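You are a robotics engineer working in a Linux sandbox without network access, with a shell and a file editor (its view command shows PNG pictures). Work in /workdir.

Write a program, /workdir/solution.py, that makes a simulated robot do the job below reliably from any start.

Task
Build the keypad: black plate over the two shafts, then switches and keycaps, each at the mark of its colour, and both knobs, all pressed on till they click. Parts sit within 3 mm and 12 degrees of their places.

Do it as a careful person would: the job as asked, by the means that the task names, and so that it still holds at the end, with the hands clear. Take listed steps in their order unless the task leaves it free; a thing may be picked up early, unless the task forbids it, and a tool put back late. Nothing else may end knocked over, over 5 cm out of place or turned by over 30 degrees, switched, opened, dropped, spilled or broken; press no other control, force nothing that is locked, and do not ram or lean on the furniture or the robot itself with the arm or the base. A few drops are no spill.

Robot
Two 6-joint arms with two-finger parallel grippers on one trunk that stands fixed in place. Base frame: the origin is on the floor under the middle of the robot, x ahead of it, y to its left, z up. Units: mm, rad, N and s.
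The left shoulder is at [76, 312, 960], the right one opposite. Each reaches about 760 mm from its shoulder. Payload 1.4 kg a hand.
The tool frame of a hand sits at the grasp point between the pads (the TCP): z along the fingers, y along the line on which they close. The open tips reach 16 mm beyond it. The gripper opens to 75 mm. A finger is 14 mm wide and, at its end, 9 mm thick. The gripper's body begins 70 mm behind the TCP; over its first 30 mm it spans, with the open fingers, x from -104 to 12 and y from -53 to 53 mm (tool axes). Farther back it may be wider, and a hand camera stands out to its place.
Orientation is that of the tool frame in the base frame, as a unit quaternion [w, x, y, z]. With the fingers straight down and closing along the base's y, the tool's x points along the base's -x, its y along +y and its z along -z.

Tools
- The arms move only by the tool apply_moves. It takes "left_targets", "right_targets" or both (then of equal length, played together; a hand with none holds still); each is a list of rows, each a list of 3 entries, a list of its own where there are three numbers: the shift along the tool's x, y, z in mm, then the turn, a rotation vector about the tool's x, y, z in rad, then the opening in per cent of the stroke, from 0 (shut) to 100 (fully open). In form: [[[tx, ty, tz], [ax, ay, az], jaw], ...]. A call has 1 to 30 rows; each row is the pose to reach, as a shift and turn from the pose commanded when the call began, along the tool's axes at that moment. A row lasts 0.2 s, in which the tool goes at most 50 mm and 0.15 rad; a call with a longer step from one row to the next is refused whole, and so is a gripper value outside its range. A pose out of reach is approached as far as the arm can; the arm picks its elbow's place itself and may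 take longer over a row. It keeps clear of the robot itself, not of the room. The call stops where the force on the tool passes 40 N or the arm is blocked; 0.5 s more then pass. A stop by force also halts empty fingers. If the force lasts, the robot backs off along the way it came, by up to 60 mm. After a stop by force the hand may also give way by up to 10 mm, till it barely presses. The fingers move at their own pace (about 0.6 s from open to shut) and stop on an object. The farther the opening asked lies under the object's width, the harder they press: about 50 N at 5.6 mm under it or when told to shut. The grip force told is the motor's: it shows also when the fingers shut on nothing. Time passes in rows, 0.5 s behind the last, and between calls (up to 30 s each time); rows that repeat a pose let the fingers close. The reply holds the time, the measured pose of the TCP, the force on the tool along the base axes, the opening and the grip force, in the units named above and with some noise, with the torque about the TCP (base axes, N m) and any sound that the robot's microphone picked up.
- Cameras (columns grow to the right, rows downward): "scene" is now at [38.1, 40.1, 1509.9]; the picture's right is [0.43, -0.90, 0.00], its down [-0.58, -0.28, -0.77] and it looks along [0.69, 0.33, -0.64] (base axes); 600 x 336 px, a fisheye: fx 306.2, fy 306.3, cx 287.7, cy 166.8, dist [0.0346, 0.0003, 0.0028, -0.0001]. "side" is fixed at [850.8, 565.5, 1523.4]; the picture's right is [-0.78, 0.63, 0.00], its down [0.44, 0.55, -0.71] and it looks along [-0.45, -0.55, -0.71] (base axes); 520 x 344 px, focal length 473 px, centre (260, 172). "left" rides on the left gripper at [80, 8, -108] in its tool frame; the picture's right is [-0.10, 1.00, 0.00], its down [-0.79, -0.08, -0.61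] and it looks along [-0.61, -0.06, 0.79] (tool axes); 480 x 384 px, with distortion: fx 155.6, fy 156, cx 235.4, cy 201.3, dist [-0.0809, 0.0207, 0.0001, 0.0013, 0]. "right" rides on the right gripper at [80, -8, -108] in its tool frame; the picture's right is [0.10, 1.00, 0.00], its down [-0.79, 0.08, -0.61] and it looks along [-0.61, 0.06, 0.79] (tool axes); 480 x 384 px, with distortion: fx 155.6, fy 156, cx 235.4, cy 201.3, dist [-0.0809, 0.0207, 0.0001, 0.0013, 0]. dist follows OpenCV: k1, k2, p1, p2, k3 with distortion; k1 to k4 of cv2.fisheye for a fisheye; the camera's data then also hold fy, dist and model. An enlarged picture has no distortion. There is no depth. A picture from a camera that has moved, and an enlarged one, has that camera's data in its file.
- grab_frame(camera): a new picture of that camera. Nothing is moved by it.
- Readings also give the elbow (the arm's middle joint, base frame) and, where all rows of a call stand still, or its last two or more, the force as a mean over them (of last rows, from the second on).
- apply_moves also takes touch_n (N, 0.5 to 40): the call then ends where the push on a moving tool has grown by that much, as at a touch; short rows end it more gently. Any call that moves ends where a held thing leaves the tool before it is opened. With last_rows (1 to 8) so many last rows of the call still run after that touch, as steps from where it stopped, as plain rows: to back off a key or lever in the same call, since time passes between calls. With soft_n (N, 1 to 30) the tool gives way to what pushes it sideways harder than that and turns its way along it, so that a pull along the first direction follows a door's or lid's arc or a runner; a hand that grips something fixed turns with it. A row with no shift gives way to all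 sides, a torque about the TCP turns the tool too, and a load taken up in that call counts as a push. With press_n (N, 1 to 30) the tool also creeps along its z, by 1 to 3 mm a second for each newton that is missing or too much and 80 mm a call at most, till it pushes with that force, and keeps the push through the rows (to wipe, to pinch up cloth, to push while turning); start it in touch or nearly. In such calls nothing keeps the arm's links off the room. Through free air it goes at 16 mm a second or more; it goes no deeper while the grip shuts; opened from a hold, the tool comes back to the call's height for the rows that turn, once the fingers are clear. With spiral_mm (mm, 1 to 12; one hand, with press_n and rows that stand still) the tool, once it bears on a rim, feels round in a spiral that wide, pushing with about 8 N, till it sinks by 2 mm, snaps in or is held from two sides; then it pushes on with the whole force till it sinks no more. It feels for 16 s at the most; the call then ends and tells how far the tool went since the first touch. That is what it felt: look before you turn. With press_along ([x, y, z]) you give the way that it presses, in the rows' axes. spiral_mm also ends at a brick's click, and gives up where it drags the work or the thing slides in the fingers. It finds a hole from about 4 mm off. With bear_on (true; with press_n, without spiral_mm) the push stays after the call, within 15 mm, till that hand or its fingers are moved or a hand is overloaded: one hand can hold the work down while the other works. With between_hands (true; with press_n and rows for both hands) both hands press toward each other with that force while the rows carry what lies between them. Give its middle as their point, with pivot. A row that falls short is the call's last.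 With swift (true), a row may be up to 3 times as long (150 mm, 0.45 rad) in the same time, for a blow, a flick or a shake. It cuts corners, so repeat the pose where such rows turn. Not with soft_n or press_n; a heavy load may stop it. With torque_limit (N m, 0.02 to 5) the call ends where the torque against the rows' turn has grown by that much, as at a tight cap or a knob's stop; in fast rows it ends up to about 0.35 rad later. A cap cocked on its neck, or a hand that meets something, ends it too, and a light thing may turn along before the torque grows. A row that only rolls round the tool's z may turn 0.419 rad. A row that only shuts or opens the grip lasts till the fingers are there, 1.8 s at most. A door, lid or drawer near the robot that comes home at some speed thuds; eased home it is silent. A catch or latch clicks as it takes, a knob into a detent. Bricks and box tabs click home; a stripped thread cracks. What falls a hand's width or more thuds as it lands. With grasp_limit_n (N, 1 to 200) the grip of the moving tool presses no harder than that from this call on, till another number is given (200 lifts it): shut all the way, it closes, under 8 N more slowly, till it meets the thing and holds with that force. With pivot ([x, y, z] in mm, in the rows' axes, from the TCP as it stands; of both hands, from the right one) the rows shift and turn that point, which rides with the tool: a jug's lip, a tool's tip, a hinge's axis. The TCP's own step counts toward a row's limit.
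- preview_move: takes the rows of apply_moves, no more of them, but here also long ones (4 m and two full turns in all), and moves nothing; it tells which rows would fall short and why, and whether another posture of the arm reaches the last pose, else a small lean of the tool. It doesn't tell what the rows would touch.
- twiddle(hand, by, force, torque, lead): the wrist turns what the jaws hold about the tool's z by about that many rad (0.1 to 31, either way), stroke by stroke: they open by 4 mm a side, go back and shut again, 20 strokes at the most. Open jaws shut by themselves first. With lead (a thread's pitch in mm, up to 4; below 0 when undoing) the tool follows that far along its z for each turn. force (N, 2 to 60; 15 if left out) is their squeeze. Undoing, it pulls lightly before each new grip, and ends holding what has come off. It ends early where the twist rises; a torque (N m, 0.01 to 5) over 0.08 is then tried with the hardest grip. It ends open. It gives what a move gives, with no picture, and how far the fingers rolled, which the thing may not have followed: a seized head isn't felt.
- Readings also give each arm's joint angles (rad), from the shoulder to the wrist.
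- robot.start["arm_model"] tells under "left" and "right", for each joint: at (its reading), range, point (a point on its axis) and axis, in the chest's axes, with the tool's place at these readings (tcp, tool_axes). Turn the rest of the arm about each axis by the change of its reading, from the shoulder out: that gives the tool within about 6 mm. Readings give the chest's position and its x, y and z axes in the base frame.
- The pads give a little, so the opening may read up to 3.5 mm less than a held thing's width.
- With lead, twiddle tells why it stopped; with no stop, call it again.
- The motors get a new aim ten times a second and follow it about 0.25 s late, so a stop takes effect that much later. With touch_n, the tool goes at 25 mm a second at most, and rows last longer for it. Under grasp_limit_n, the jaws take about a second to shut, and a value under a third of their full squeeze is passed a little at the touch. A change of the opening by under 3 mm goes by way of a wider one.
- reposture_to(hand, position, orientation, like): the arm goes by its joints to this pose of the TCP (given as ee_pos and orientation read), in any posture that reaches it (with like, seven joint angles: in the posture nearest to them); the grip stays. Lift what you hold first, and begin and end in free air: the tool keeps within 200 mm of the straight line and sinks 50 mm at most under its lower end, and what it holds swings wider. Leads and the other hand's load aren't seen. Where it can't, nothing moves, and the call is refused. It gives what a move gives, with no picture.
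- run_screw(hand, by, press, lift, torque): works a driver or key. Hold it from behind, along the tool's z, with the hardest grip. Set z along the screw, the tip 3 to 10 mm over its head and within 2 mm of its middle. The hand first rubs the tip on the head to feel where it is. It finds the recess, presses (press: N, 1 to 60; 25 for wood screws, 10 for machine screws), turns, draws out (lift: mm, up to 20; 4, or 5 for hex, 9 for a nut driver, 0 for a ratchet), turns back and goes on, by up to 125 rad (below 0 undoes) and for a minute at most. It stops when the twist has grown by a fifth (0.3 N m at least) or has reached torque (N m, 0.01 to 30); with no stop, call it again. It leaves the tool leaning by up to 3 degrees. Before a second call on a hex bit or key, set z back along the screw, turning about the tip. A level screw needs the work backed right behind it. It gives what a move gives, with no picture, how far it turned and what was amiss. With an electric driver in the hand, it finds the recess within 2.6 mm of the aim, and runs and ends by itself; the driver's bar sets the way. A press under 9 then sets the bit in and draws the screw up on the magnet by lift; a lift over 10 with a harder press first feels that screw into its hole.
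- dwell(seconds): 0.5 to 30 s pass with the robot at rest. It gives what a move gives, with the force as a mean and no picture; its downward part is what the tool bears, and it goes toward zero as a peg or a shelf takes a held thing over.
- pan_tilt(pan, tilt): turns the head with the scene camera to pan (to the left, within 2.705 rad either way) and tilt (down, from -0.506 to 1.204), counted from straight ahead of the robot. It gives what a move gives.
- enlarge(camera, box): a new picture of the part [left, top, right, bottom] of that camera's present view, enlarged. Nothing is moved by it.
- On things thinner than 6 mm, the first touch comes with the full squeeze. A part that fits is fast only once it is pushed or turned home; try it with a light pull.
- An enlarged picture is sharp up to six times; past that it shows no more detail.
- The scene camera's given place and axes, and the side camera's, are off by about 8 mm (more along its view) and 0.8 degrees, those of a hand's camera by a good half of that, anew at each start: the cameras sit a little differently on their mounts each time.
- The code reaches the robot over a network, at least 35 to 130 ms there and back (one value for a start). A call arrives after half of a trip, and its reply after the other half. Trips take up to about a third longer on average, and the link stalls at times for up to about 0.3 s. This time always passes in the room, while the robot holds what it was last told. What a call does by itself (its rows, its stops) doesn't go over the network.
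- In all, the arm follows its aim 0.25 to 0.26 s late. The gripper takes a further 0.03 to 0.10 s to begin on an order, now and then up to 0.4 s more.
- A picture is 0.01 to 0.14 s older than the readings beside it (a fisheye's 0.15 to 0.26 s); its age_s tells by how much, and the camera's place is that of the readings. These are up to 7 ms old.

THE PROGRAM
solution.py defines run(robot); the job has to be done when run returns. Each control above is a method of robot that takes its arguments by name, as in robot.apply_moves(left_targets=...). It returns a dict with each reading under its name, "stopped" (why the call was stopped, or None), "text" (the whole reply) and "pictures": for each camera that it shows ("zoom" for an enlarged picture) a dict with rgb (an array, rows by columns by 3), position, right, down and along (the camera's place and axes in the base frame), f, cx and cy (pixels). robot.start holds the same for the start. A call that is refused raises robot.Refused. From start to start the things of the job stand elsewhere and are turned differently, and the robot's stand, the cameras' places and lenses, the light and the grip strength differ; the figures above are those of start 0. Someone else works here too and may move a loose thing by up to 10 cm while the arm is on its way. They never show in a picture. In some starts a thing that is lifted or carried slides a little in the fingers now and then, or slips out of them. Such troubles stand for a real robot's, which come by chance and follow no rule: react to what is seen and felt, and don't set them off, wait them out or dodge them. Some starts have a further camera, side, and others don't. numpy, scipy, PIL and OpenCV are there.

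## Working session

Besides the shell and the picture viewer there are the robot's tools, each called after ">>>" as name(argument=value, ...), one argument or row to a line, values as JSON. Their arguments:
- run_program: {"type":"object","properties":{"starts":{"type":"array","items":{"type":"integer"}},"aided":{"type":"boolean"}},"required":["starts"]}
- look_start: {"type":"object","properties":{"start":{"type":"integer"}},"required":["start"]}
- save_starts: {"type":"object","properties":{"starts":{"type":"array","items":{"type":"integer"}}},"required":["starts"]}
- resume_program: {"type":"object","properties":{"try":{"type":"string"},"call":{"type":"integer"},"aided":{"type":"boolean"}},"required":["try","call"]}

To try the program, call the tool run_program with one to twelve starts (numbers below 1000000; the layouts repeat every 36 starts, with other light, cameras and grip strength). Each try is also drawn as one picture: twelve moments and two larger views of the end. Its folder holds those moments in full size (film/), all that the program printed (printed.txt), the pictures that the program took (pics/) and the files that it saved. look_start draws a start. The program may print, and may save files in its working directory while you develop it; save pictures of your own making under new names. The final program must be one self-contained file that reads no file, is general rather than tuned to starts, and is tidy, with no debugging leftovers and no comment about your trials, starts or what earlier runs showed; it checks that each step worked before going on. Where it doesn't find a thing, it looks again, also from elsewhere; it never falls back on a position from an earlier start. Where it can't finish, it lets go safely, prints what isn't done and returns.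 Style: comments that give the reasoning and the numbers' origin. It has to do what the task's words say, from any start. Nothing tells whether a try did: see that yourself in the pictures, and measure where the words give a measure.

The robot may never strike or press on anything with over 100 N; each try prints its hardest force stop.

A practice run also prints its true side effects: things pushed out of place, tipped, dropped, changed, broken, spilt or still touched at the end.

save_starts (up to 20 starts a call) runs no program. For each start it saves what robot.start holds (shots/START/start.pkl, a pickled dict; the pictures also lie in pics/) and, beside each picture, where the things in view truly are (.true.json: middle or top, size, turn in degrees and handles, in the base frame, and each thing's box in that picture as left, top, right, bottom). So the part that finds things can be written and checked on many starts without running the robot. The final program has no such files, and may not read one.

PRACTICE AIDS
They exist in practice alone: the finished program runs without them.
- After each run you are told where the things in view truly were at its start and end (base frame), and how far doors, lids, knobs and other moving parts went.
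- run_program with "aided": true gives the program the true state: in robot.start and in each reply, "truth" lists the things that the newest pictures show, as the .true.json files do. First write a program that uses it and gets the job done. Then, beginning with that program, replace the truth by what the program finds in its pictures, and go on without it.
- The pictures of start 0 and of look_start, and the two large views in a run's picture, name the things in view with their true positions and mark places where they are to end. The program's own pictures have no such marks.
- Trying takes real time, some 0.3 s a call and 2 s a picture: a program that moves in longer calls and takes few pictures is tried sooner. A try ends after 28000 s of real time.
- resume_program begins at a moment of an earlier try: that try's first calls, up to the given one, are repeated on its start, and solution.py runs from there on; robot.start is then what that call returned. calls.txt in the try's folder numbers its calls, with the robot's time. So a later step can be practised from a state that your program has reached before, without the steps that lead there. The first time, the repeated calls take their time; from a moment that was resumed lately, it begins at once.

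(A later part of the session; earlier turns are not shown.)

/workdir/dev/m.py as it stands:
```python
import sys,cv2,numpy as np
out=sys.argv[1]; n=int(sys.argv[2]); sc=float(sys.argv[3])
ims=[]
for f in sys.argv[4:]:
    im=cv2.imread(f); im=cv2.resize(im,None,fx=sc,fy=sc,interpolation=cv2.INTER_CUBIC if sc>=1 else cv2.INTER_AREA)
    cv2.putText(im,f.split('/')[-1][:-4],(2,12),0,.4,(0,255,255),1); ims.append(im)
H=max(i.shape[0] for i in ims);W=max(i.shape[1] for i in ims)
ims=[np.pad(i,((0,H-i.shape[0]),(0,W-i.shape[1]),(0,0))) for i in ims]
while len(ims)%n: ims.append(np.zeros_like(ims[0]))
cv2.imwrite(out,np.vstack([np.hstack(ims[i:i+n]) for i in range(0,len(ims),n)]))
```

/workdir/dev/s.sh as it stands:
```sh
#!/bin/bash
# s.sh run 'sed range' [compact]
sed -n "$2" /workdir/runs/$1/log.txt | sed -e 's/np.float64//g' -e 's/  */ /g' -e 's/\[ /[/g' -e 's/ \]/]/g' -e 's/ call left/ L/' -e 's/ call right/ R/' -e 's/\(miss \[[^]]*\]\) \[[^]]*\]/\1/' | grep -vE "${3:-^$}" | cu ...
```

```bash
cd /workdir && W=130 dev/s.sh 023_start0 '526,543p;578,591p' '^case'; W=130 dev/s.sh 023_start0 '685,$p' '^case|^part'; echo; W=130 dev/s.sh 023_start24 '1086,1100p'
```

```text
 L 3 at [586.09 114.51 824.09] F [-1.9 1.4 -0.7] 17.1 t=554.9 miss [-0.49 -1.27 0.6]
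 MISS green keycap [-0.5 -1.31 7.82] [-0.18 -0.22 -0.22]
 L 3 at [585.45 115.21 817.91] F [3.5 -1.3 -0.3] 17.1 t=556.6 miss [-1.09 -0.93 -1.01]
 MISS green keycap [-1.08 -1.11 1.52] [-0.1 0.04 -0.27]
 L 8 at [587.92 114.92 812.19] F [-6.3 2.5 0.7] 17.1 t=559.3 miss [8.17 -3.16 15.1]
 TOUCH green keycap [1.52 -1.89 1.22] [-0.12 -0.27 -0.18]
 L 11 at [589.57 117.22 806.99] F [-5.7 2.4 7.3] 17.1 t=562.6 {'heard': 'snap'} miss [26.2 -7.34 40.43]
 ON2 green keycap [4.22 0.04 -2.61] [0.29 -0.92 0.01] True
 L 7 at [590.39 117.32 808.98] F [-5.9 0.8 -1.2] 17.1 t=565.0 miss [0.58 -0.19 2.95]
 L 4 at [591.32 116.23 812.25] F [-1.9 0.7 1.1] 21.9 t=566.6 {'heard': 'pop, pop'}
 L 5 at [579.73 119.58 840.63] F [3.7 -1.9 1.] 21.9 t=568.2 miss [1.12 -1.05 -6.65]
part green keycap [589.41 117.53 794.81] [0.75 -1.98 1.13] moved [0.41 0.29 -0.07] [0.76 -2.06 -0.83] 0.89 148 
 CHECK green keycap [0.41 0.29 -0.07] [0.76 -2.06 -0.83] 0.89 False
 MISS blue keycap [-1.8 0.5 2.84] [0.23 0.69 -0.17]
 L 2 at [586.58 91.31 815.54] F [-0.2 0.1 -0.3] 17.3 t=603.6 miss [-0.11 0.18 -3.34]
 MISS blue keycap [-0.36 0.68 -0.88] [0.17 0.24 -0.04]
 L 8 at [587.46 90.91 812.15] F [-0.3 -0.3 1.7] 17.3 t=606.4 {'heard': 'snap'} miss [8.81 -3.35 16.22]
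 ON blue keycap [1.32 0.28 0.88] [-0.26 -0.82 0.06]
 L 4 at [587.87 90.91 813.02] F [1.4 -1.4 0.6] 17.3 t=608.3 miss [0.42 -0.49 1.63]
 L 4 at [588.08 89.51 813.29] F [1.8 -1.2 -0.1] 22.4 t=610.1 
 L 5 at [587.14 89.44 842.73] F [-0.6 0.2 -1.8] 22.4 t=611.7 miss [-0.9 -0.09 -5.61]
part blue keycap [590.3 90.17 796.36] [-0.34 -1.25 1.61] moved [0.16 -0.27 1.18] [-0.3 -1.15 -0.5] 0.86 162 
 CHECK blue keycap [0.16 -0.27 1.18] [-0.3 -1.15 -0.5] 0.86 False
 L 3 at [575.92 178.68 856.47] F [-5.8 0.6 0.8] 74.4 t=716.6 miss [0.03 -0.94 2.91]
 CHECK red keycap [1.41 -0.8 1.36] [0.17 -0.05 -0.68] 0.84 False
 L 5 at [586.73 174.53 827.16] F [-5.7 0.1 -0.5] 0.0 t=719.1 miss [0.66 1.17 -2.35]
 L 2 at [586.82 174.24 824.95] F [1.5 0.4 -0.3] 0.0 t=720.1 miss [0.73 0.87 0.45]
 L 15 at [585.57 173.04 818.57] F [-4. 1.8 8.2] 0.0 t=723.8 miss [17.05 -8.32 41.34]
 L 7 at [586.72 171.72 821.25] F [0.9 1.6 1.] 0.0 t=725.8 miss [1.09 -1.3 3.7]
 L 4 at [575.31 175.03 838.97] F [13.6 0. -1.3] 0.0 t=727.2 miss [-1.41 -0.6 -7.61]
 CHECK red keycap [-0.37 0.12 1.41] [-0.22 0.77 -0.28] 0.88 False
 L 3 at [586.57 173.76 836.89] F [-9.2 0.4 -1.3] 0.0 t=728.9 miss [0.08 0.38 5.73]
 L 5 at [586.61 172.88 827.01] F [-2.7 0.2 0.2] 0.0 t=730.5 miss [0.15 -0.52 0.83]
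 L 22 at [584.9 173.11 816.94] F [2.9 1.3 14.4] 0.0 t=735.5 miss [28.01 -13.19 62.27]
 L 10 at [585.47 172.67 821.79] F [12.1 1. 0.9] 0.0 t=738.2 miss [0.49 -0.4 5.9]
 L 4 at [574.4 177.33 837.68] F [6.9 0. -1.1] 0.0 t=739.6 miss [-1.94 1.54 -10.72]
 CHECK red keycap [-0.21 0.16 1.13] [-0.09 0.5 -0.48] 0.89 False
 L 2 at [571.78 177.34 853.38] F [4.8 -0.2 -0.5] 0.0 t=741.1 miss [3.08 -1.44 -1.12]
 L 3 at [571.7 152.09 853.83] F [4.5 -0.1 -0.2] 75.2 t=742.3 miss [-1.92 0.96 -0.77]
 CHECK yellow keycap [-0.28 -0.11 1.72] [0.09 -0.03 -0.14] 0.84 False
 L 5 at [588.56 142.26 838.27] F [-5. 0.7 -0.7] 0.0 t=744.4 miss [1.1 -2.72 7.19]
 L 6 at [587.35 144.26 824.71] F [-4.3 -0.9 1.1] 0.0 t=746.2 miss [-0.04 -0.72 -1.51]
 L 15 at [586.53 144.15 818.17] F [7. -0.1 7.8] 0.0 t=749.8 miss [16.69 -9.75 40.51]
 L 7 at [586.46 143.73 821.13] F [-4.8 0.5 0.9] 0.0 t=751.8 miss [-0.11 -0.4 4.]
 L 5 at [572.12 149.23 840.36] F [4.6 -0.5 -0.1] 0.0 t=753.4 miss [-2.28 0.44 -8.05]
 CHECK yellow keycap [-0.47 0.21 2.43] [-0.43 0.48 0.08] 0.78 False
 L 4 at [590.21 146.56 836.36] F [-8.5 0.2 -0.4] 0.0 t=755.4 miss [2.51 1.01 4.45]
 L 5 at [586.44 145.56 823.87] F [-13. 0. -0.2] 0.0 t=757.2 miss [-1.23 0.01 -3.25]
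 L 21 at [587.31 146.81 816.37] F [2.8 1.4 11.9] 0.0 t=762.0 miss [29.4 -13.24 62.88]
 L 10 at [589.08 144.89 822.69] F [2. 0.1 0.7] 0.0 t=764.6 miss [1.69 -1.9 7.4]
 L 5 at [572.62 149.14 841.08] F [5.7 -0.4 0.3] 0.0 t=766.2 miss [-1.63 -0.35 -8.08]
 CHECK yellow keycap [-0.59 0.11 1.49] [-0.55 0.5 0.41] 0.77 False
 L 2 at [570.29 149.13 853.77] F [1.8 0.6 -0.7] 0.0 t=767.8 miss [1.38 -1.75 -0.72]
 L 3 at [581.42 124.53 859.12] F [10.8 0. -0.1] 74.7 t=769.0 miss [0.68 1.07 4.58]
 CHECK green keycap [0.01 -0.05 -0.32] [0.28 0.52 -1.26] 0.78 False
 L 5 at [587.28 122.87 829.54] F [-14. 0.7 0.6] 0.0 t=771.3 miss [-1.91 1.37 0.66]
 L 4 at [590.77 121.78 824.1] F [-6.1 0.5 -0.6] 0.0 t=772.7 miss [1.56 0.27 0.26]
 L 16 at [590.15 122.47 819.76] F [-2.7 0.6 8.5] 0.0 t=776.5 miss [18.86 -8.6 47.69]
 L 8 at [590.71 121.75 823.36] F [-8. 0.4 1.4] 0.0 t=778.7 miss [0.49 -0.7 4.6]
 L 4 at [577.04 124.27 836.98] F [11.2 -0.2 -1.] 0.0 t=780.1 miss [-2.97 -0.34 -8.99]
 CHECK green keycap [-0.03 0.04 0.2] [0.22 0.77 -1.23] 0.87 False
 L 3 at [589.75 119.31 835.54] F [-5.7 -0.2 -0.4] 0.0 t=781.8 miss [1.48 -0.48 5.86]
 L 5 at [589.88 119.4 825.7] F [-1.5 0.6 0.5] 0.0 t=783.4 miss [1.65 -0.38 0.96]
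 L 25 at [587.65 121.06 817.97] F [-4.1 1.7 13.9] 0.0 t=789.0 miss [30.28 -14.54 71.76]
 L 11 at [588.43 119.82 823.8] F [-6.1 0.3 1.7] 0.0 t=791.9 miss [0.69 -1.2 6.9]
 L 4 at [578.2 124.1 831.83] F [4.6 -1. -0.4] 0.0 t=793.2 miss [-1.56 1.45 -15.09]
 CHECK green keycap [0.08 -0.01 -2.15] [-0.04 0.96 -1.1] 0.89 False
 L 3 at [574.34 123.89 857.51] F [6. 0.8 1.] 0.0 t=795.0 miss [0.99 -2.09 3.02]
 L 3 at [578.92 98.47 857.82] F [2.9 0.4 0.6] 75.1 t=796.2 miss [-0.32 2.05 3.28]
 CHECK blue keycap [-0.5 0. 1.53] [0.12 0.86 -0.5] 0.9 False
 L 5 at [589.08 90.94 832.27] F [-8.8 2.3 1.] 0.2 t=798.5 miss [-0.07 -0.69 1.67]
 L 4 at [588.72 91.84 823.61] F [-11.9 1.1 0.3] 0.2 t=800.0 miss [-0.41 0.22 -2.03]
 L 17 at [589.42 91.45 820.76] F [5.4 0.1 9.3] 0.2 t=804.0 miss [18.67 -10.89 48.76]
 L 8 at [588.14 90.75 820.76] F [10.3 -1.7 -1.4] 0.2 t=806.2 miss [-1.31 -0.7 0.9]
 L 4 at [577.53 94.35 841.4] F [8.3 -0.8 -0.7] 0.2 t=807.6 miss [-1.08 -1.45 -6.27]
 CHECK blue keycap [-0.23 0.14 0.72] [0.13 0.9 -0.49] 0.9 False
 L 4 at [593.43 91.94 838.73] F [-5.1 1.1 0.2] 0.2 t=809.5 miss [3.68 0.27 8.45]
 L 6 at [589.1 92.36 824.43] F [4.9 -0.6 0.] 0.2 t=811.3 miss [-0.56 0.68 -1.05]
 L 24 at [588.81 93.31 818.38] F [-8. 1.2 14.8] 0.2 t=816.7 miss [30.78 -16.02 74.45]
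 L 12 at [589.7 91.97 824.14] F [-7.3 1.8 1.4] 0.2 t=819.7 miss [0.79 -1.3 6.8]
 L 4 at [574.52 98.14 833.47] F [-2. -0.2 -0.3] 0.2 t=821.1 miss [-4.03 2.11 -14.19]
 CHECK blue keycap [-0.34 0. 0.51] [-0.22 1.07 -0.36] 0.82 False
 L 3 at [571.45 97.52 855.87] F [-3.2 0.7 -1.3] 0.2 t=823.7 miss [-0.07 -2.14 1.34]
 L 30 at [584.68 207.88 857.04] F [-9. 0. -1.] 74.9 t=831.0 miss [0.83 -0.74 2.48]
 L 1 at [584.79 207.98 857.24] F [-2.7 0.3 -0.5] 74.9 t=831.8 miss [0.93 -0.64 2.68]
 L 2 at [584.92 208.78 847.53] F [6.3 -1.1 0.8] 74.9 t=832.8 miss [1.07 0.17 1.47]
 CHECK knob [1.08 -0.4 -2.01] [0.98 2.09 0.] 0.92 False
 L 5 at [585.8 208.97 827.12] F [0.6 -0.8 1.5] 0.0 t=834.8 miss [1.05 -1.32 3.92]
 L 5 at [585.25 210.07 820.04] F [0. 0.2 1.4] 0.0 t=836.4 miss [0.52 -0.22 1.82]
 L 16 at [584.5 209.97 813.94] F [0.2 0.6 11.5] 0.0 t=840.2 miss [22.56 -4.87 39.56]
 L 7 at [586.33 209.95 816.69] F [-9.1 0.5 0.9] 0.0 t=842.2 miss [1.79 0. 3.8]
 L 4 at [580.25 211.27 823.65] F [0.5 -0.4 -1.2] 0.0 t=843.6 miss [-4.35 0.96 -16.69]
 CHECK knob [0.26 0.22 0.15] [1.39 0.42 0.01] 0.39 False
 L 2 at [586.81 211.07 830.44] F [14.4 -1.3 0.7] 0.0 t=845.3 miss [2.68 2.61 4.62]
 L 5 at [582.44 207.71 818.37] F [3. -0.3 -0.4] 0.0 t=846.9 miss [-1.65 -0.79 -2.48]
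 L 21 at [580.8 208.69 813.43] F [-4.1 -0.2 12.1] 0.0 t=851.8 miss [34.3 -7.36 58.28]
 L 10 at [580.64 207.19 817.79] F [-10.1 0.9 -1.] 0.0 t=854.4 miss [-0.21 -1.5 5.4]
 L 4 at [583.99 208.96 841.66] F [-3.2 0.4 -0.2] 0.0 t=855.8 miss [-0.12 0.49 -1.18]
 CHECK knob [1.12 -0.46 -1.79] [1.22 2.05 0.01] 0.83 False
 L 2 at [585.49 207.75 855.33] F [-14.9 2.4 -2.2] 0.0 t=857.9 miss [1.76 -1.34 0.79]
 L 6 at [582.49 61.22 852.47] F [13.8 -5.7 0.6] 75.2 t=859.9 miss [-0.98 -0.59 -2.09]
 L 2 at [586.37 61.43 849.85] F [-1.4 -0.4 0.2] 75.2 t=860.9 miss [0.78 0.59 4.34]
 CHECK knob [1.01 0.25 -1.47] [0.17 2.05 0.03] 0.67 False
 L 5 at [588.65 59. 824.65] F [-2.1 1.6 1.1] 0.0 t=863.2 miss [0.29 2.78 0.25]
 L 3 at [589.45 55.93 819.92] F [1. 0.1 1.1] 0.0 t=864.4 miss [1.06 -0.3 0.55]
 L 18 at [588.21 56.44 814.34] F [-10.8 4.5 10.] 0.0 t=868.6 miss [26.32 -12.38 48.99]
 L 8 at [589.74 56.02 818.4] F [11.4 -4.3 1.7] 0.0 t=870.8 miss [1.49 -0.4 5.1]
 L 4 at [581.02 59.33 823.29] F [-0.4 -0.7 -1.3] 0.0 t=872.2 miss [-4.49 1.78 -18.24]
 CHECK knob [0.52 0.06 -0.75] [-1.01 0.81 0.01] 0.73 False
 L 3 at [590.68 52.49 835.04] F [13.3 -5.7 0.2] 0.0 t=874.2 miss [2.36 -2.72 9.43]
 L 6 at [587.45 55.33 820.12] F [-4.8 2.8 0.6] 0.0 t=876.0 miss [-0.77 0.09 -0.57]
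 L 26 at [586.71 55.55 813.14] F [-0.6 -0.2 14.8] 0.0 t=881.8 miss [42.63 -20.69 73.8]
 L 12 at [587.75 54.54 817.69] F [-3.2 1.8 1.7] 0.0 t=884.9 miss [0.99 -1. 5.6]
 L 4 at [582.97 57.31 829.03] F [1.7 -0.1 -1.1] 0.0 t=886.2 miss [-1.93 0.55 -13.76]
 CHECK knob [0.64 0.1 -0.82] [-1. 0.8 0.] 0.77 False
 L 14 at [484.97 101.61 1056.96] F [-2.2 1.6 -1.2] 0.0 t=890.7 miss [-1.53 -0.33 7.52]
 L 25 at [138.77 586.7 1051.27] F [1. 2.2 1.9] 0.0 t=896.5 miss [2.11 0.38 1.83]

 CHECK knob [0.68 -0.04 -3.18] [-0.32 0.95 0.01] 0.31 False
 L 11 at [508.39 87.03 1049.32] F [-1.8 -1.2 -1.7] 74.7 t=1062.4 miss [2.06 -2.24 -6.47]
 L 26 at [140.55 589.73 1049.21] F [0.7 1.1 0.6] 74.7 t=1068.5 miss [3.73 2.97 -0.04]
map 324
 R 27 at [487.74 -85.89 1048.02] F [-0.7 -0.9 -0.4] 75.3 t=1079.9 miss [-1.05 -2.15 0.78]
 R 11 at [576.96 -38.1 842.72] F [-6.7 -2.8 -1.3] 75.3 t=1082.7 miss [-2.05 0.04 0.54]
case [575.68 27.44 788.56] [-0.77 -3.63 -88.58] 0.33 325 
case lost None
case lost None
case [575.74 27.54 788.59] [-0.83 -3.61 -88.58] 0.33 326 
case lost None
SETBACK the case is not where it was
 R 13 at [487.49 -85.5 1041.83] F [-1.3 -0.2 -2.4] 75.3 t=1090.8 miss [2.26 -0.08 -6.95]
 R 27 at [140.86 -603.85 1049.81] F [0.7 -1.5 1.2] 75.3 t=1097.4 miss [-0.41 -0.14 0.94]
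map 327
```

```bash
cd /workdir && W=130 dev/s.sh 023_start24 '1066,1086p' '^case' | grep -E "part"; W=130 dev/s.sh 023_start0 '526,543p' | grep -E "^case" | awk '{print $NF}' | xargs; python3 dev/m.py dev/a.png 3 1.2 runs/023_start0/fit_14{5,6,7,8}.jpg runs/023_start24/fit_32{3,5}.jpg; tail -3 runs/023_start0/calls.txt
```

```text
part red keycap [577.01 81.39 790.23] [0.36 0.43 -86.77] moved [-0.15 0.07 0.7] [0.03 0.84 -0.04] 0.83 313 
part yellow keycap [578.52 53.32 790.74] [0.16 -0.18 -87.8] moved [0. 0.02 0.99] [0.2 0.34 -1.07] 0.84 315 
part green keycap [580.41 25.23 789.13] [-0.03 -0.84 -86.84] moved [0.19 0.28 -0.89] [0.5 -0.21 -0.12] 0.84 317 
part blue keycap [581.95 -2.96 788.45] [1.43 0.06 -86.66] moved [0.34 0.23 -1.74] [0.9 1.29 0.05] 0.92 319 
part knob [574.9 115.09 780.75] [0.01 -0.04 -86.72] moved [0.08 -0.08 0.82] [0.03 0.34 0.] 0.72 321 
part knob [583.67 -37.27 777.7] [0.18 0.72 -86.71] moved [0.68 -0.04 -3.18] [-0.32 0.95 0.01] 0.31 323 
143 144 145 146 147
608 886.8 s enlarge
609 890.7 s apply_moves
610 896.5 s apply_moves
```

View /workdir/dev/a.png

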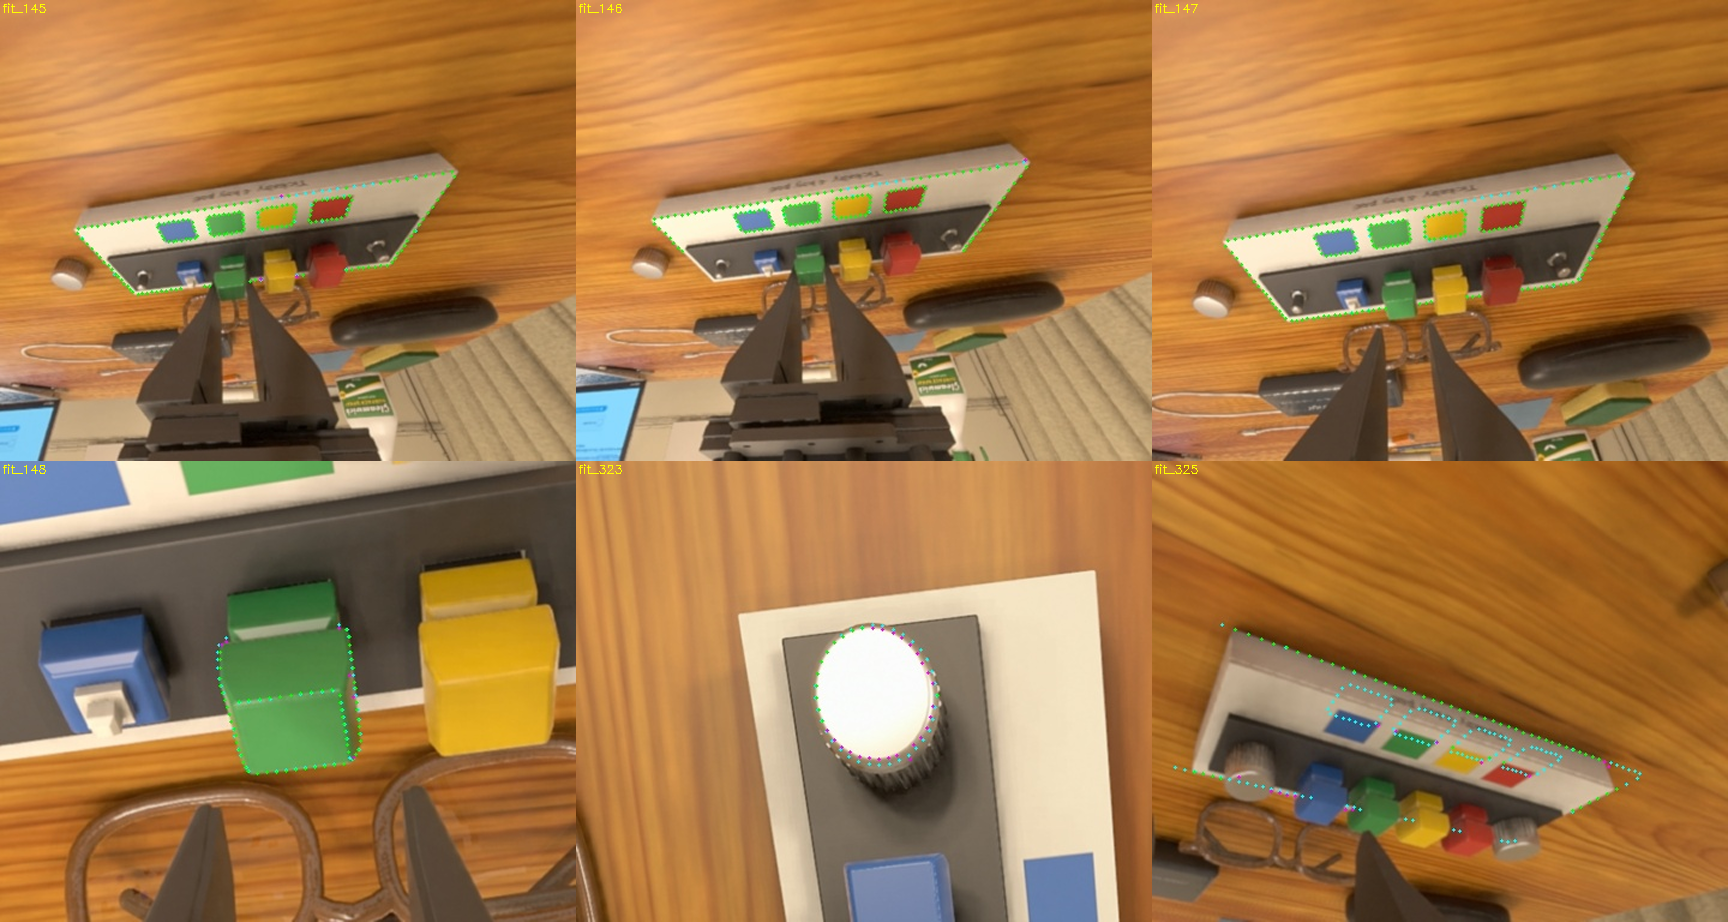

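```bash
cd /workdir && wc -l src/*.py && ls runs | tail -8 && cat src/h_work.py | sed -n 1,330p
```

```text
  103 src/a_geom.py
  189 src/b_shapes.py
  215 src/c_vision.py
  276 src/d_arm.py
   75 src/e_survey.py
  126 src/f_bench.py
  152 src/g_plan.py
  627 src/h_work.py
 1763 total
021_start6
022_start2
022_start34
022_start6
023_start0
023_start2
023_start24
023_start6


# ------------------------------------------------------------------ the work

def surround(shape, pose, margin):
    return carry(pose, box_corners(shape.corners.min(0) - margin, shape.corners.max(0) + margin))


class Load:
    """A part in a hand."""

    def __init__(self, arm, part, held):
        self.arm, self.part = arm, part
        # Its pose in the tool frame: as last seen, and as it was gripped.
        self.held = self.gripped = held
        self.clicks = arm.clicks

    @property
    def pose(self):
        return self.arm.pose @ self.held

    @property
    def clicked(self):
        return self.arm.clicks > self.clicks

    @property
    def lost(self):
        # The pads give by up to 3.5 mm.
        return self.arm.opening < self.part.width - 4

    def hand_for(self, pose):
        return pose @ inverse(self.held)

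    def offsets(self, place):
        """Of the part's middle, or of the plate's two holes, from where they belong."""
        points = [(x, 0, 0) for x in (SHAFT_X if self.part.kind == "plate" else (0,))]
        return carry(self.pose, points) - carry(place, points)

    def stands(self, higher):
        """It is known to be this much higher than it was seen, so it is that much nearer the camera."""
        sight = (self.pose @ shift(z=self.part.middle) - self.arm.pose @ self.arm.mount)[:3, 3]
        self.held = self.gripped = inverse(self.arm.pose) @ shift(*sight * higher / sight[2]) @ self.pose
        log("  bias", sight * higher / sight[2])  # DBG

    def astray(self, place):
        return np.linalg.norm(self.offsets(place)[:, :2], axis=1).max()


class Builder:
    def __init__(self, robot):
        self.robot = robot
        self.arms = [Arm(robot, "left"), Arm(robot, "right")]
        self.bench = None
        self.head_error = np.eye(4)
        self.stale = True
        self.busy = set(self.arms)
        self.load = None
        self.failures = []

    # -------------------------------------------------------------- getting about

    def park(self, arm):
        """Out to the side and high, where it hides nothing and is in no one's way."""
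        if arm in self.busy:
            goal = hand_pose((135, 580 * arm.side, arm.root[2] + 90), 75 * DEG * arm.side, 5 * DEG)
            self.travel(arm, goal)
            self.busy.remove(arm)

    def travel(self, arm, goal, jaw=None):
        """Up, across and down. Across it goes with the TCP 95 mm over the table, which clears
        the case and the clutter, or higher where one end or the robot's beam calls for it."""
        for other in self.arms:
            if other is not arm and self.bench:
                self.park(other)
        self.busy.add(arm)
        start, goal = arm.pose, arm.within_reach(goal)
        height = max(start[2, 3], goal[2, 3], self.bench.level + 95 if self.bench else 0)
        points = hand_points(arm.STROKE)
        if self.load and self.load.arm is arm:
            points = np.vstack([points, carry(self.load.held, self.load.part.shape.corners)])
        while True:
            rise, fall = (arm.within_reach(shift(z=height - pose[2, 3]) @ pose) for pose in (start, goal))
            across = arm.swing(rise, fall)
            if min(box_distance(carry(pose, points), *BEAM).min() for pose in across) > 15:
                break
            height += 20
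        if height > start[2, 3] + 5:
            arm.line(rise, 20)
        if not any(arm.follow([*arm.swing(arm.pose, fall), fall], jaw) for _ in range(3)):
            raise Setback(f"the {arm.hand} arm does not get across")
        if height > goal[2, 3] + 5:
            arm.line(goal, 25)

    # -------------------------------------------------------------- looking

    def overview(self, pan):
        for arm in self.arms:
            self.park(arm)
        # At this tilt the picture holds all that the arms can reach; six boxes tile that part.
        self.robot.pan_tilt(pan=pan, tilt=1.1)
        view = join([self.robot.enlarge(camera="scene", box=[x, y, x + 160, y + 120])["pictures"]["zoom"]
                     for y in (40, 165) for x in (48, 208, 368)])
        view.pose = self.head_error @ view.pose
        return view

    def vantages(self):
        """Views from the hands, along the front of the beam and then farther out."""
        middle = self.bench.case[1, 3] if self.bench else 0
        for x, arm in itertools.product((270, 430), sorted(self.arms, key=lambda arm: -arm.side * middle)):
            for side in (1, -1):
                height = self.bench.level + 170 if self.bench else arm.root[2]
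                self.travel(arm, hand_pose((x, arm.root[1] + 60 * side, height), 75 * DEG * side, 0), Arm.STROKE)
                yield arm, arm.look(carry(arm.pose, box_corners((-80, -150, 170), (150, 150, 170))))

    def begin(self):
        """Finds the case, and through it the table's height and the errors of head and arm."""
        orders = list(itertools.permutations(COLOURS))
        # A table's top lies some 200 mm under the shoulders; the marks' spacing tells just where.
        guess = self.arms[0].root[2] - 200
        for pan in (0.0, 0.5, -0.5):
            view = self.overview(pan)
            if found := find_case(view, guess, orders):
                break
        else:
            view = None
            found = next(filter(None, (find_case(sight, guess, orders, [arm.fingers()], 0.1)
                                       for arm, sight in self.vantages())), None)
        if not found:
            raise Setback("the case is nowhere to be seen")
        bench = self.bench = Bench(*found)
        seen = bench.case
        self.calibrate(min(self.arms, key=lambda arm: np.linalg.norm(arm.root - seen[:3, 3])), 15)
        bench.level = bench.case[2, 3] - CASE_HEIGHT
        # The head's picture is off by up to 3 cm; if by more, the case has been moved since.
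        if view and distance(seen, bench.case) < 35:
            self.head_error = bench.case @ inverse(seen)
            view.pose = self.head_error @ view.pose
            self.survey(view)

    def survey(self, view=None):
        bench = self.bench
        view = view or self.overview(0.0)
        found = find_case(view, bench.case[2, 3], [bench.order], bench.fitted())
        if found and distance(found[0], bench.case) > 10:
            bench.case = upright((*found[0][:2, 3], bench.case[2, 3]), yaw_of(found[0]))
        loose = [part for part in bench.parts if not part.placed and not (self.load and self.load.part is part)]
        for part in loose:
            part.pose = None
        bench.identify(view, loose, [], 0.3)
        bench.map_clutter(view)
        self.stale = False
        show_map(bench, view)  # DBG

    def find(self, part):
        views = self.vantages()
        while part.pose is None:
            arm, view = next(views, (None, None))
            if not view:
                raise Setback(f"the {part.name} is nowhere to be seen")
            self.bench.identify(view, [part], [arm.fingers()], 0.55)

    def in_the_way(self, arm):
        carried = [(self.load.part.shape, self.load.pose)] if self.load else []
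        return [arm.fingers(), *carried]

    def see_case(self, arm, lean=0.015):
        """Measures the case from the hand as it stands, and returns the view."""
        bench = self.bench
        shape, guess = case_shape(bench.order), level_off(bench.case)
        others = self.in_the_way(arm) + bench.scenery()[1:]
        for margin in (12 if arm.calibrated else 35, 120, 12):
            view = arm.look(surround(shape, guess, margin))
            if margin < 100:
                pose, share = fit_case(view, bench.order, guess, others, lean)
                log("case", pv(pose), share, sketch(view, shape, pose, others), dump("case", view, shape, guess, others))  # DBG
                if share > (0.6 if arm.calibrated and distance(pose, guess) < 6 else 0.8):
                    bench.case = pose
                    return view
            found = find_case(view, guess[2, 3], [bench.order], self.in_the_way(arm), lean)
            log("case lost", found and pv(found[0]))  # DBG
            if found:
                guess = level_off(found[0])
        raise Setback("the case is not where it was")

    def see_part(self, arm, part, guess, spread, reaches, others):
        view = arm.look(surround(part.shape, guess, 5))
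        others = [arm.fingers(), *others]
        pose, share = track(part.shape, guess, [view], others, spread, reaches)
        log("part", part.name, pv(pose), "moved", pv(inverse(guess) @ pose), share, sketch(view, part.shape, pose, others), dump(part.name, view, part.shape, guess, others))  # DBG
        return pose, share, view

    # -------------------------------------------------------------- calibration

    def calibrate(self, arm, doubt):
        """The camera sits some 5 mm off its given place, and the wrist's joints read up to 6 degrees
        wrong. The fingertips show the first. The case shows the second: it stands level, and in one
        place (known to doubt mm), from whichever side it is seen."""
        bench, known = self.bench, level_off(self.bench.case)
        middle = carry(known, (0, -7, 0))
        outward = unit((middle - arm.root) * (1, 1, 0))
        sights, tips = [], (0, np.eye(4))
        for turned, tilt in ((0, 10), (0, 38), (-60, 10), (60, 10), (-30, 35), (30, 35)):
            heading = np.arctan2(outward[1], outward[0]) + turned * DEG
            poses = (hand_pose(middle + (90 + 0.5 * back) * UP - back * outward, heading, tilt * DEG)
                     for back in range(0, 400, 20))
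            pose = next((pose for pose in poses if arm.strain(pose) < 1), None)
            if pose is None or unit(carry(inverse(pose @ arm.mount), middle))[2] < np.cos(42 * DEG):
                continue
            self.travel(arm, pose, Arm.STROKE)
            if tips[0] < 0.95:
                tips = max(tips, arm.see_fingertips(), key=lambda fit: fit[0])
                arm.mount = tips[1] if tips[0] > 0.6 else arm.mount
            try:
                view = self.see_case(arm, 0.1)
            except Setback:
                continue
            sights.append((arm.read, inverse(view.pose) @ bench.case))
            bench.case, tweak, misfit = arm.fit_offsets(sights, known, doubt)
        if not sights or tips[0] < 0.6 or misfit > 5:
            arm.offsets, bench.case = np.zeros(6), known
            raise Setback(f"the {arm.hand} arm's views of the case do not agree")
        arm.mount = tweak @ arm.mount
        arm.calibrated = True

    # -------------------------------------------------------------- taking a part

    def spot(self, arm, part):
        """Finds the part from above: where it was, or else anywhere within 12 cm of that."""
        bench = self.bench
        others = [arm.fingers(), *bench.scenery(part)]
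        for margin in (30, 120):
            view = arm.look(surround(part.shape, part.pose, margin))
            seen = [(share - distance(pose, part.pose) / 400, pose)
                    for share, pose in bench.sightings(view, part, others) if share > 0.55
                    and all(distance(pose, other) > 13 for _, other in bench.scenery(part)[1:] if part.kind != "plate")]
            if seen:
                pose = max(seen, key=lambda sighting: sighting[0])[1]
                log("spot", part.name, pv(pose), "off", pose[:3, 3] - part.pose[:3, 3], [round(s[0], 2) for s in seen], sketch(view, part.shape, pose, others, sc=1))  # DBG
                return part.nearest(level_off(pose), part.pose), view
            log("not spotted", part.name, [(round(q, 2), pv(T)) for q, T in bench.sightings(view, part, others)], sketch(view, part.shape, part.pose, others, sc=1))  # DBG
        bench.mistakes.append((part.name, part.pose))
        raise Setback(f"the {part.name} is not where it was seen")

    def take(self, arm, part, hand):
        """Takes the part with the hand so placed; False if the part turns out to be elsewhere."""
        part.pose = part.nearest(part.pose, turn("z", heading_of(hand)))
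        grip = inverse(part.pose) @ hand
        across = abs(carry(inverse(grip), part.shape.corners)[:, 1])
        opening = (part.width if part.kind == "knob" else 2 * across.max()) + TAKE_GAP
        self.travel(arm, shift(z=65) @ hand, opening)
        pose, above = self.spot(arm, part)
        moved = distance(pose, part.pose) > 15 or abs(yaw_of(inverse(pose) @ part.pose)) > 15 * DEG
        part.pose = pose
        if moved or arm.strain(pose @ grip) == np.inf:
            return False
        self.straddle(arm, part, grip, above)
        arm.grip(0)
        if not part.width - 4 < arm.opening < opening - TAKE_GAP + 2.5:
            arm.grip(opening)
            raise Setback(f"the fingers missed the {part.name}")
        # Closing, they push the part to the middle, and turn it square if it nearly was.
        nip = shift(grip[0, 3] * (part.kind == "plate"), 0, part.middle)
        held = inverse(arm.pose) @ part.pose @ nip
        askew = wrap(np.arctan2(-held[1, 0], held[1, 1]), 2 * np.pi / part.turns)
        held = shift(y=-held[1, 3]) @ held @ turn("z", askew * (abs(askew) < SKEW / 2)) @ inverse(nip)
        self.load, part.pose = Load(arm, part, held), None
        log("held0", pv(held))  # DBG
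        return True

    def straddle(self, arm, part, grip, above):
        """Lowers the open fingers round the part, in stages with a look after each: the arm misses
        its aim by a few per cent of a move."""
        spotted = part.pose

        def standing_on(level):
            point = above.at_height(carry(spotted, (0, 0, part.middle)), level + part.middle)
            return upright(point - part.middle * UP, yaw_of(spotted))

        def error(guess, spread):
            others = self.bench.scenery(part)
            # Behind the case it may be hidden; then the last sight of it has to do.
            if in_sight(carry(part.pose, part.shape.corners), (arm.pose @ arm.mount)[:3, 3], others).mean() > 0.35:
                pose, share, _ = self.see_part(arm, part, guess, (0.01, 0.01, 0.1, *spread), (5, 3, 1.5, 0.6), others)
                if share < 0.3:
                    raise Setback(f"the {part.name} was lost from sight")
                part.pose = part.nearest(level_off(pose), part.pose)
            log("  take error", (inverse(upright(arm.pose[:3, 3], yaw_of(arm.pose))) @ part.pose @ grip)[:3, 3])  # DBG
            return (inverse(upright(arm.pose[:3, 3], yaw_of(arm.pose))) @ part.pose @ grip)[:3, 3]

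        # Keycaps and knobs mirror the wood, so that their size tells their distance to 4 mm only.
        # The fingertips feel for the table, on which the line of sight then places them.
        by_touch = part.kind in ("keycap", "knob")
        guess, spread = spotted, (3, 3, 3)
        if spotted[2, 3] < self.bench.level + (10 if by_touch else -8):
            part.pose = guess = standing_on(self.bench.level)
            spread = (3, 3, 1)
        for height in (22, 15, 15):
            arm.line(arm.within_reach(shift(z=height) @ part.pose @ grip, 4), 10)
            if abs(error(guess, spread)[1]) < 2.5:
                break
        if by_touch:
            arm.line(arm.within_reach(shift(z=4 - part.low) @ part.pose @ grip, 4), 5)
            touch = arm.feel(shift(z=-part.low) @ part.pose @ grip)
            level = carry(touch, [(PAD_HALF, 0, PAD_END), (-PAD_HALF, 0, PAD_END)])[:, 2].min()
            log("  felt", level, "seen", spotted[2, 3], "bench", self.bench.level)  # DBG
            part.pose = guess = standing_on(level)
            spread = (1.5, 1.5, 0.2)
        # A switch must be held clear of the plate that it sinks into; a knob is high enough for more.
        bounds = np.array([1.8, 2.0, {"keycap": 1.5, "knob": 2.5}.get(part.kind, 1.0)])
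        for attempt in range(7):
            if attempt == 3:
                # The joints may be stuck against so small a correction.
                arm.line(arm.within_reach(shift(z=10) @ part.pose @ grip, 4), 5)
            if attempt or part.kind != "keycap":
                arm.line(arm.within_reach(part.pose @ grip, 4), 5)
            if (abs(error(guess, spread)) < bounds * min(1 + 0.25 * attempt, 2)).all():
                return
        raise Setback(f"the fingers do not get round the {part.name}")

    def see_load(self):
        """Measures the part in the fingers. Its distance is known best from how it was gripped,
        unless it has slid."""
        load = self.load
        arm, part = load.arm, load.part
        if load.lost:
            raise Setback(f"the {part.name} slipped out")
        roll, play = {"plate": (0.1, 1.5), "switch": (0.01, 1.5), "keycap": (0.01, 0.5), "knob": (0.01, 0.5)}[part.kind]
        guess, others = arm.pose @ load.gripped, self.bench.scenery()
        pose, share, view = self.see_part(arm, part, guess, (roll, 0.03, 0.02, 1.5, 0.5, play), (2.5, 1.2, 0.6), others)
        moved = to_vector(inverse(guess) @ pose)
```

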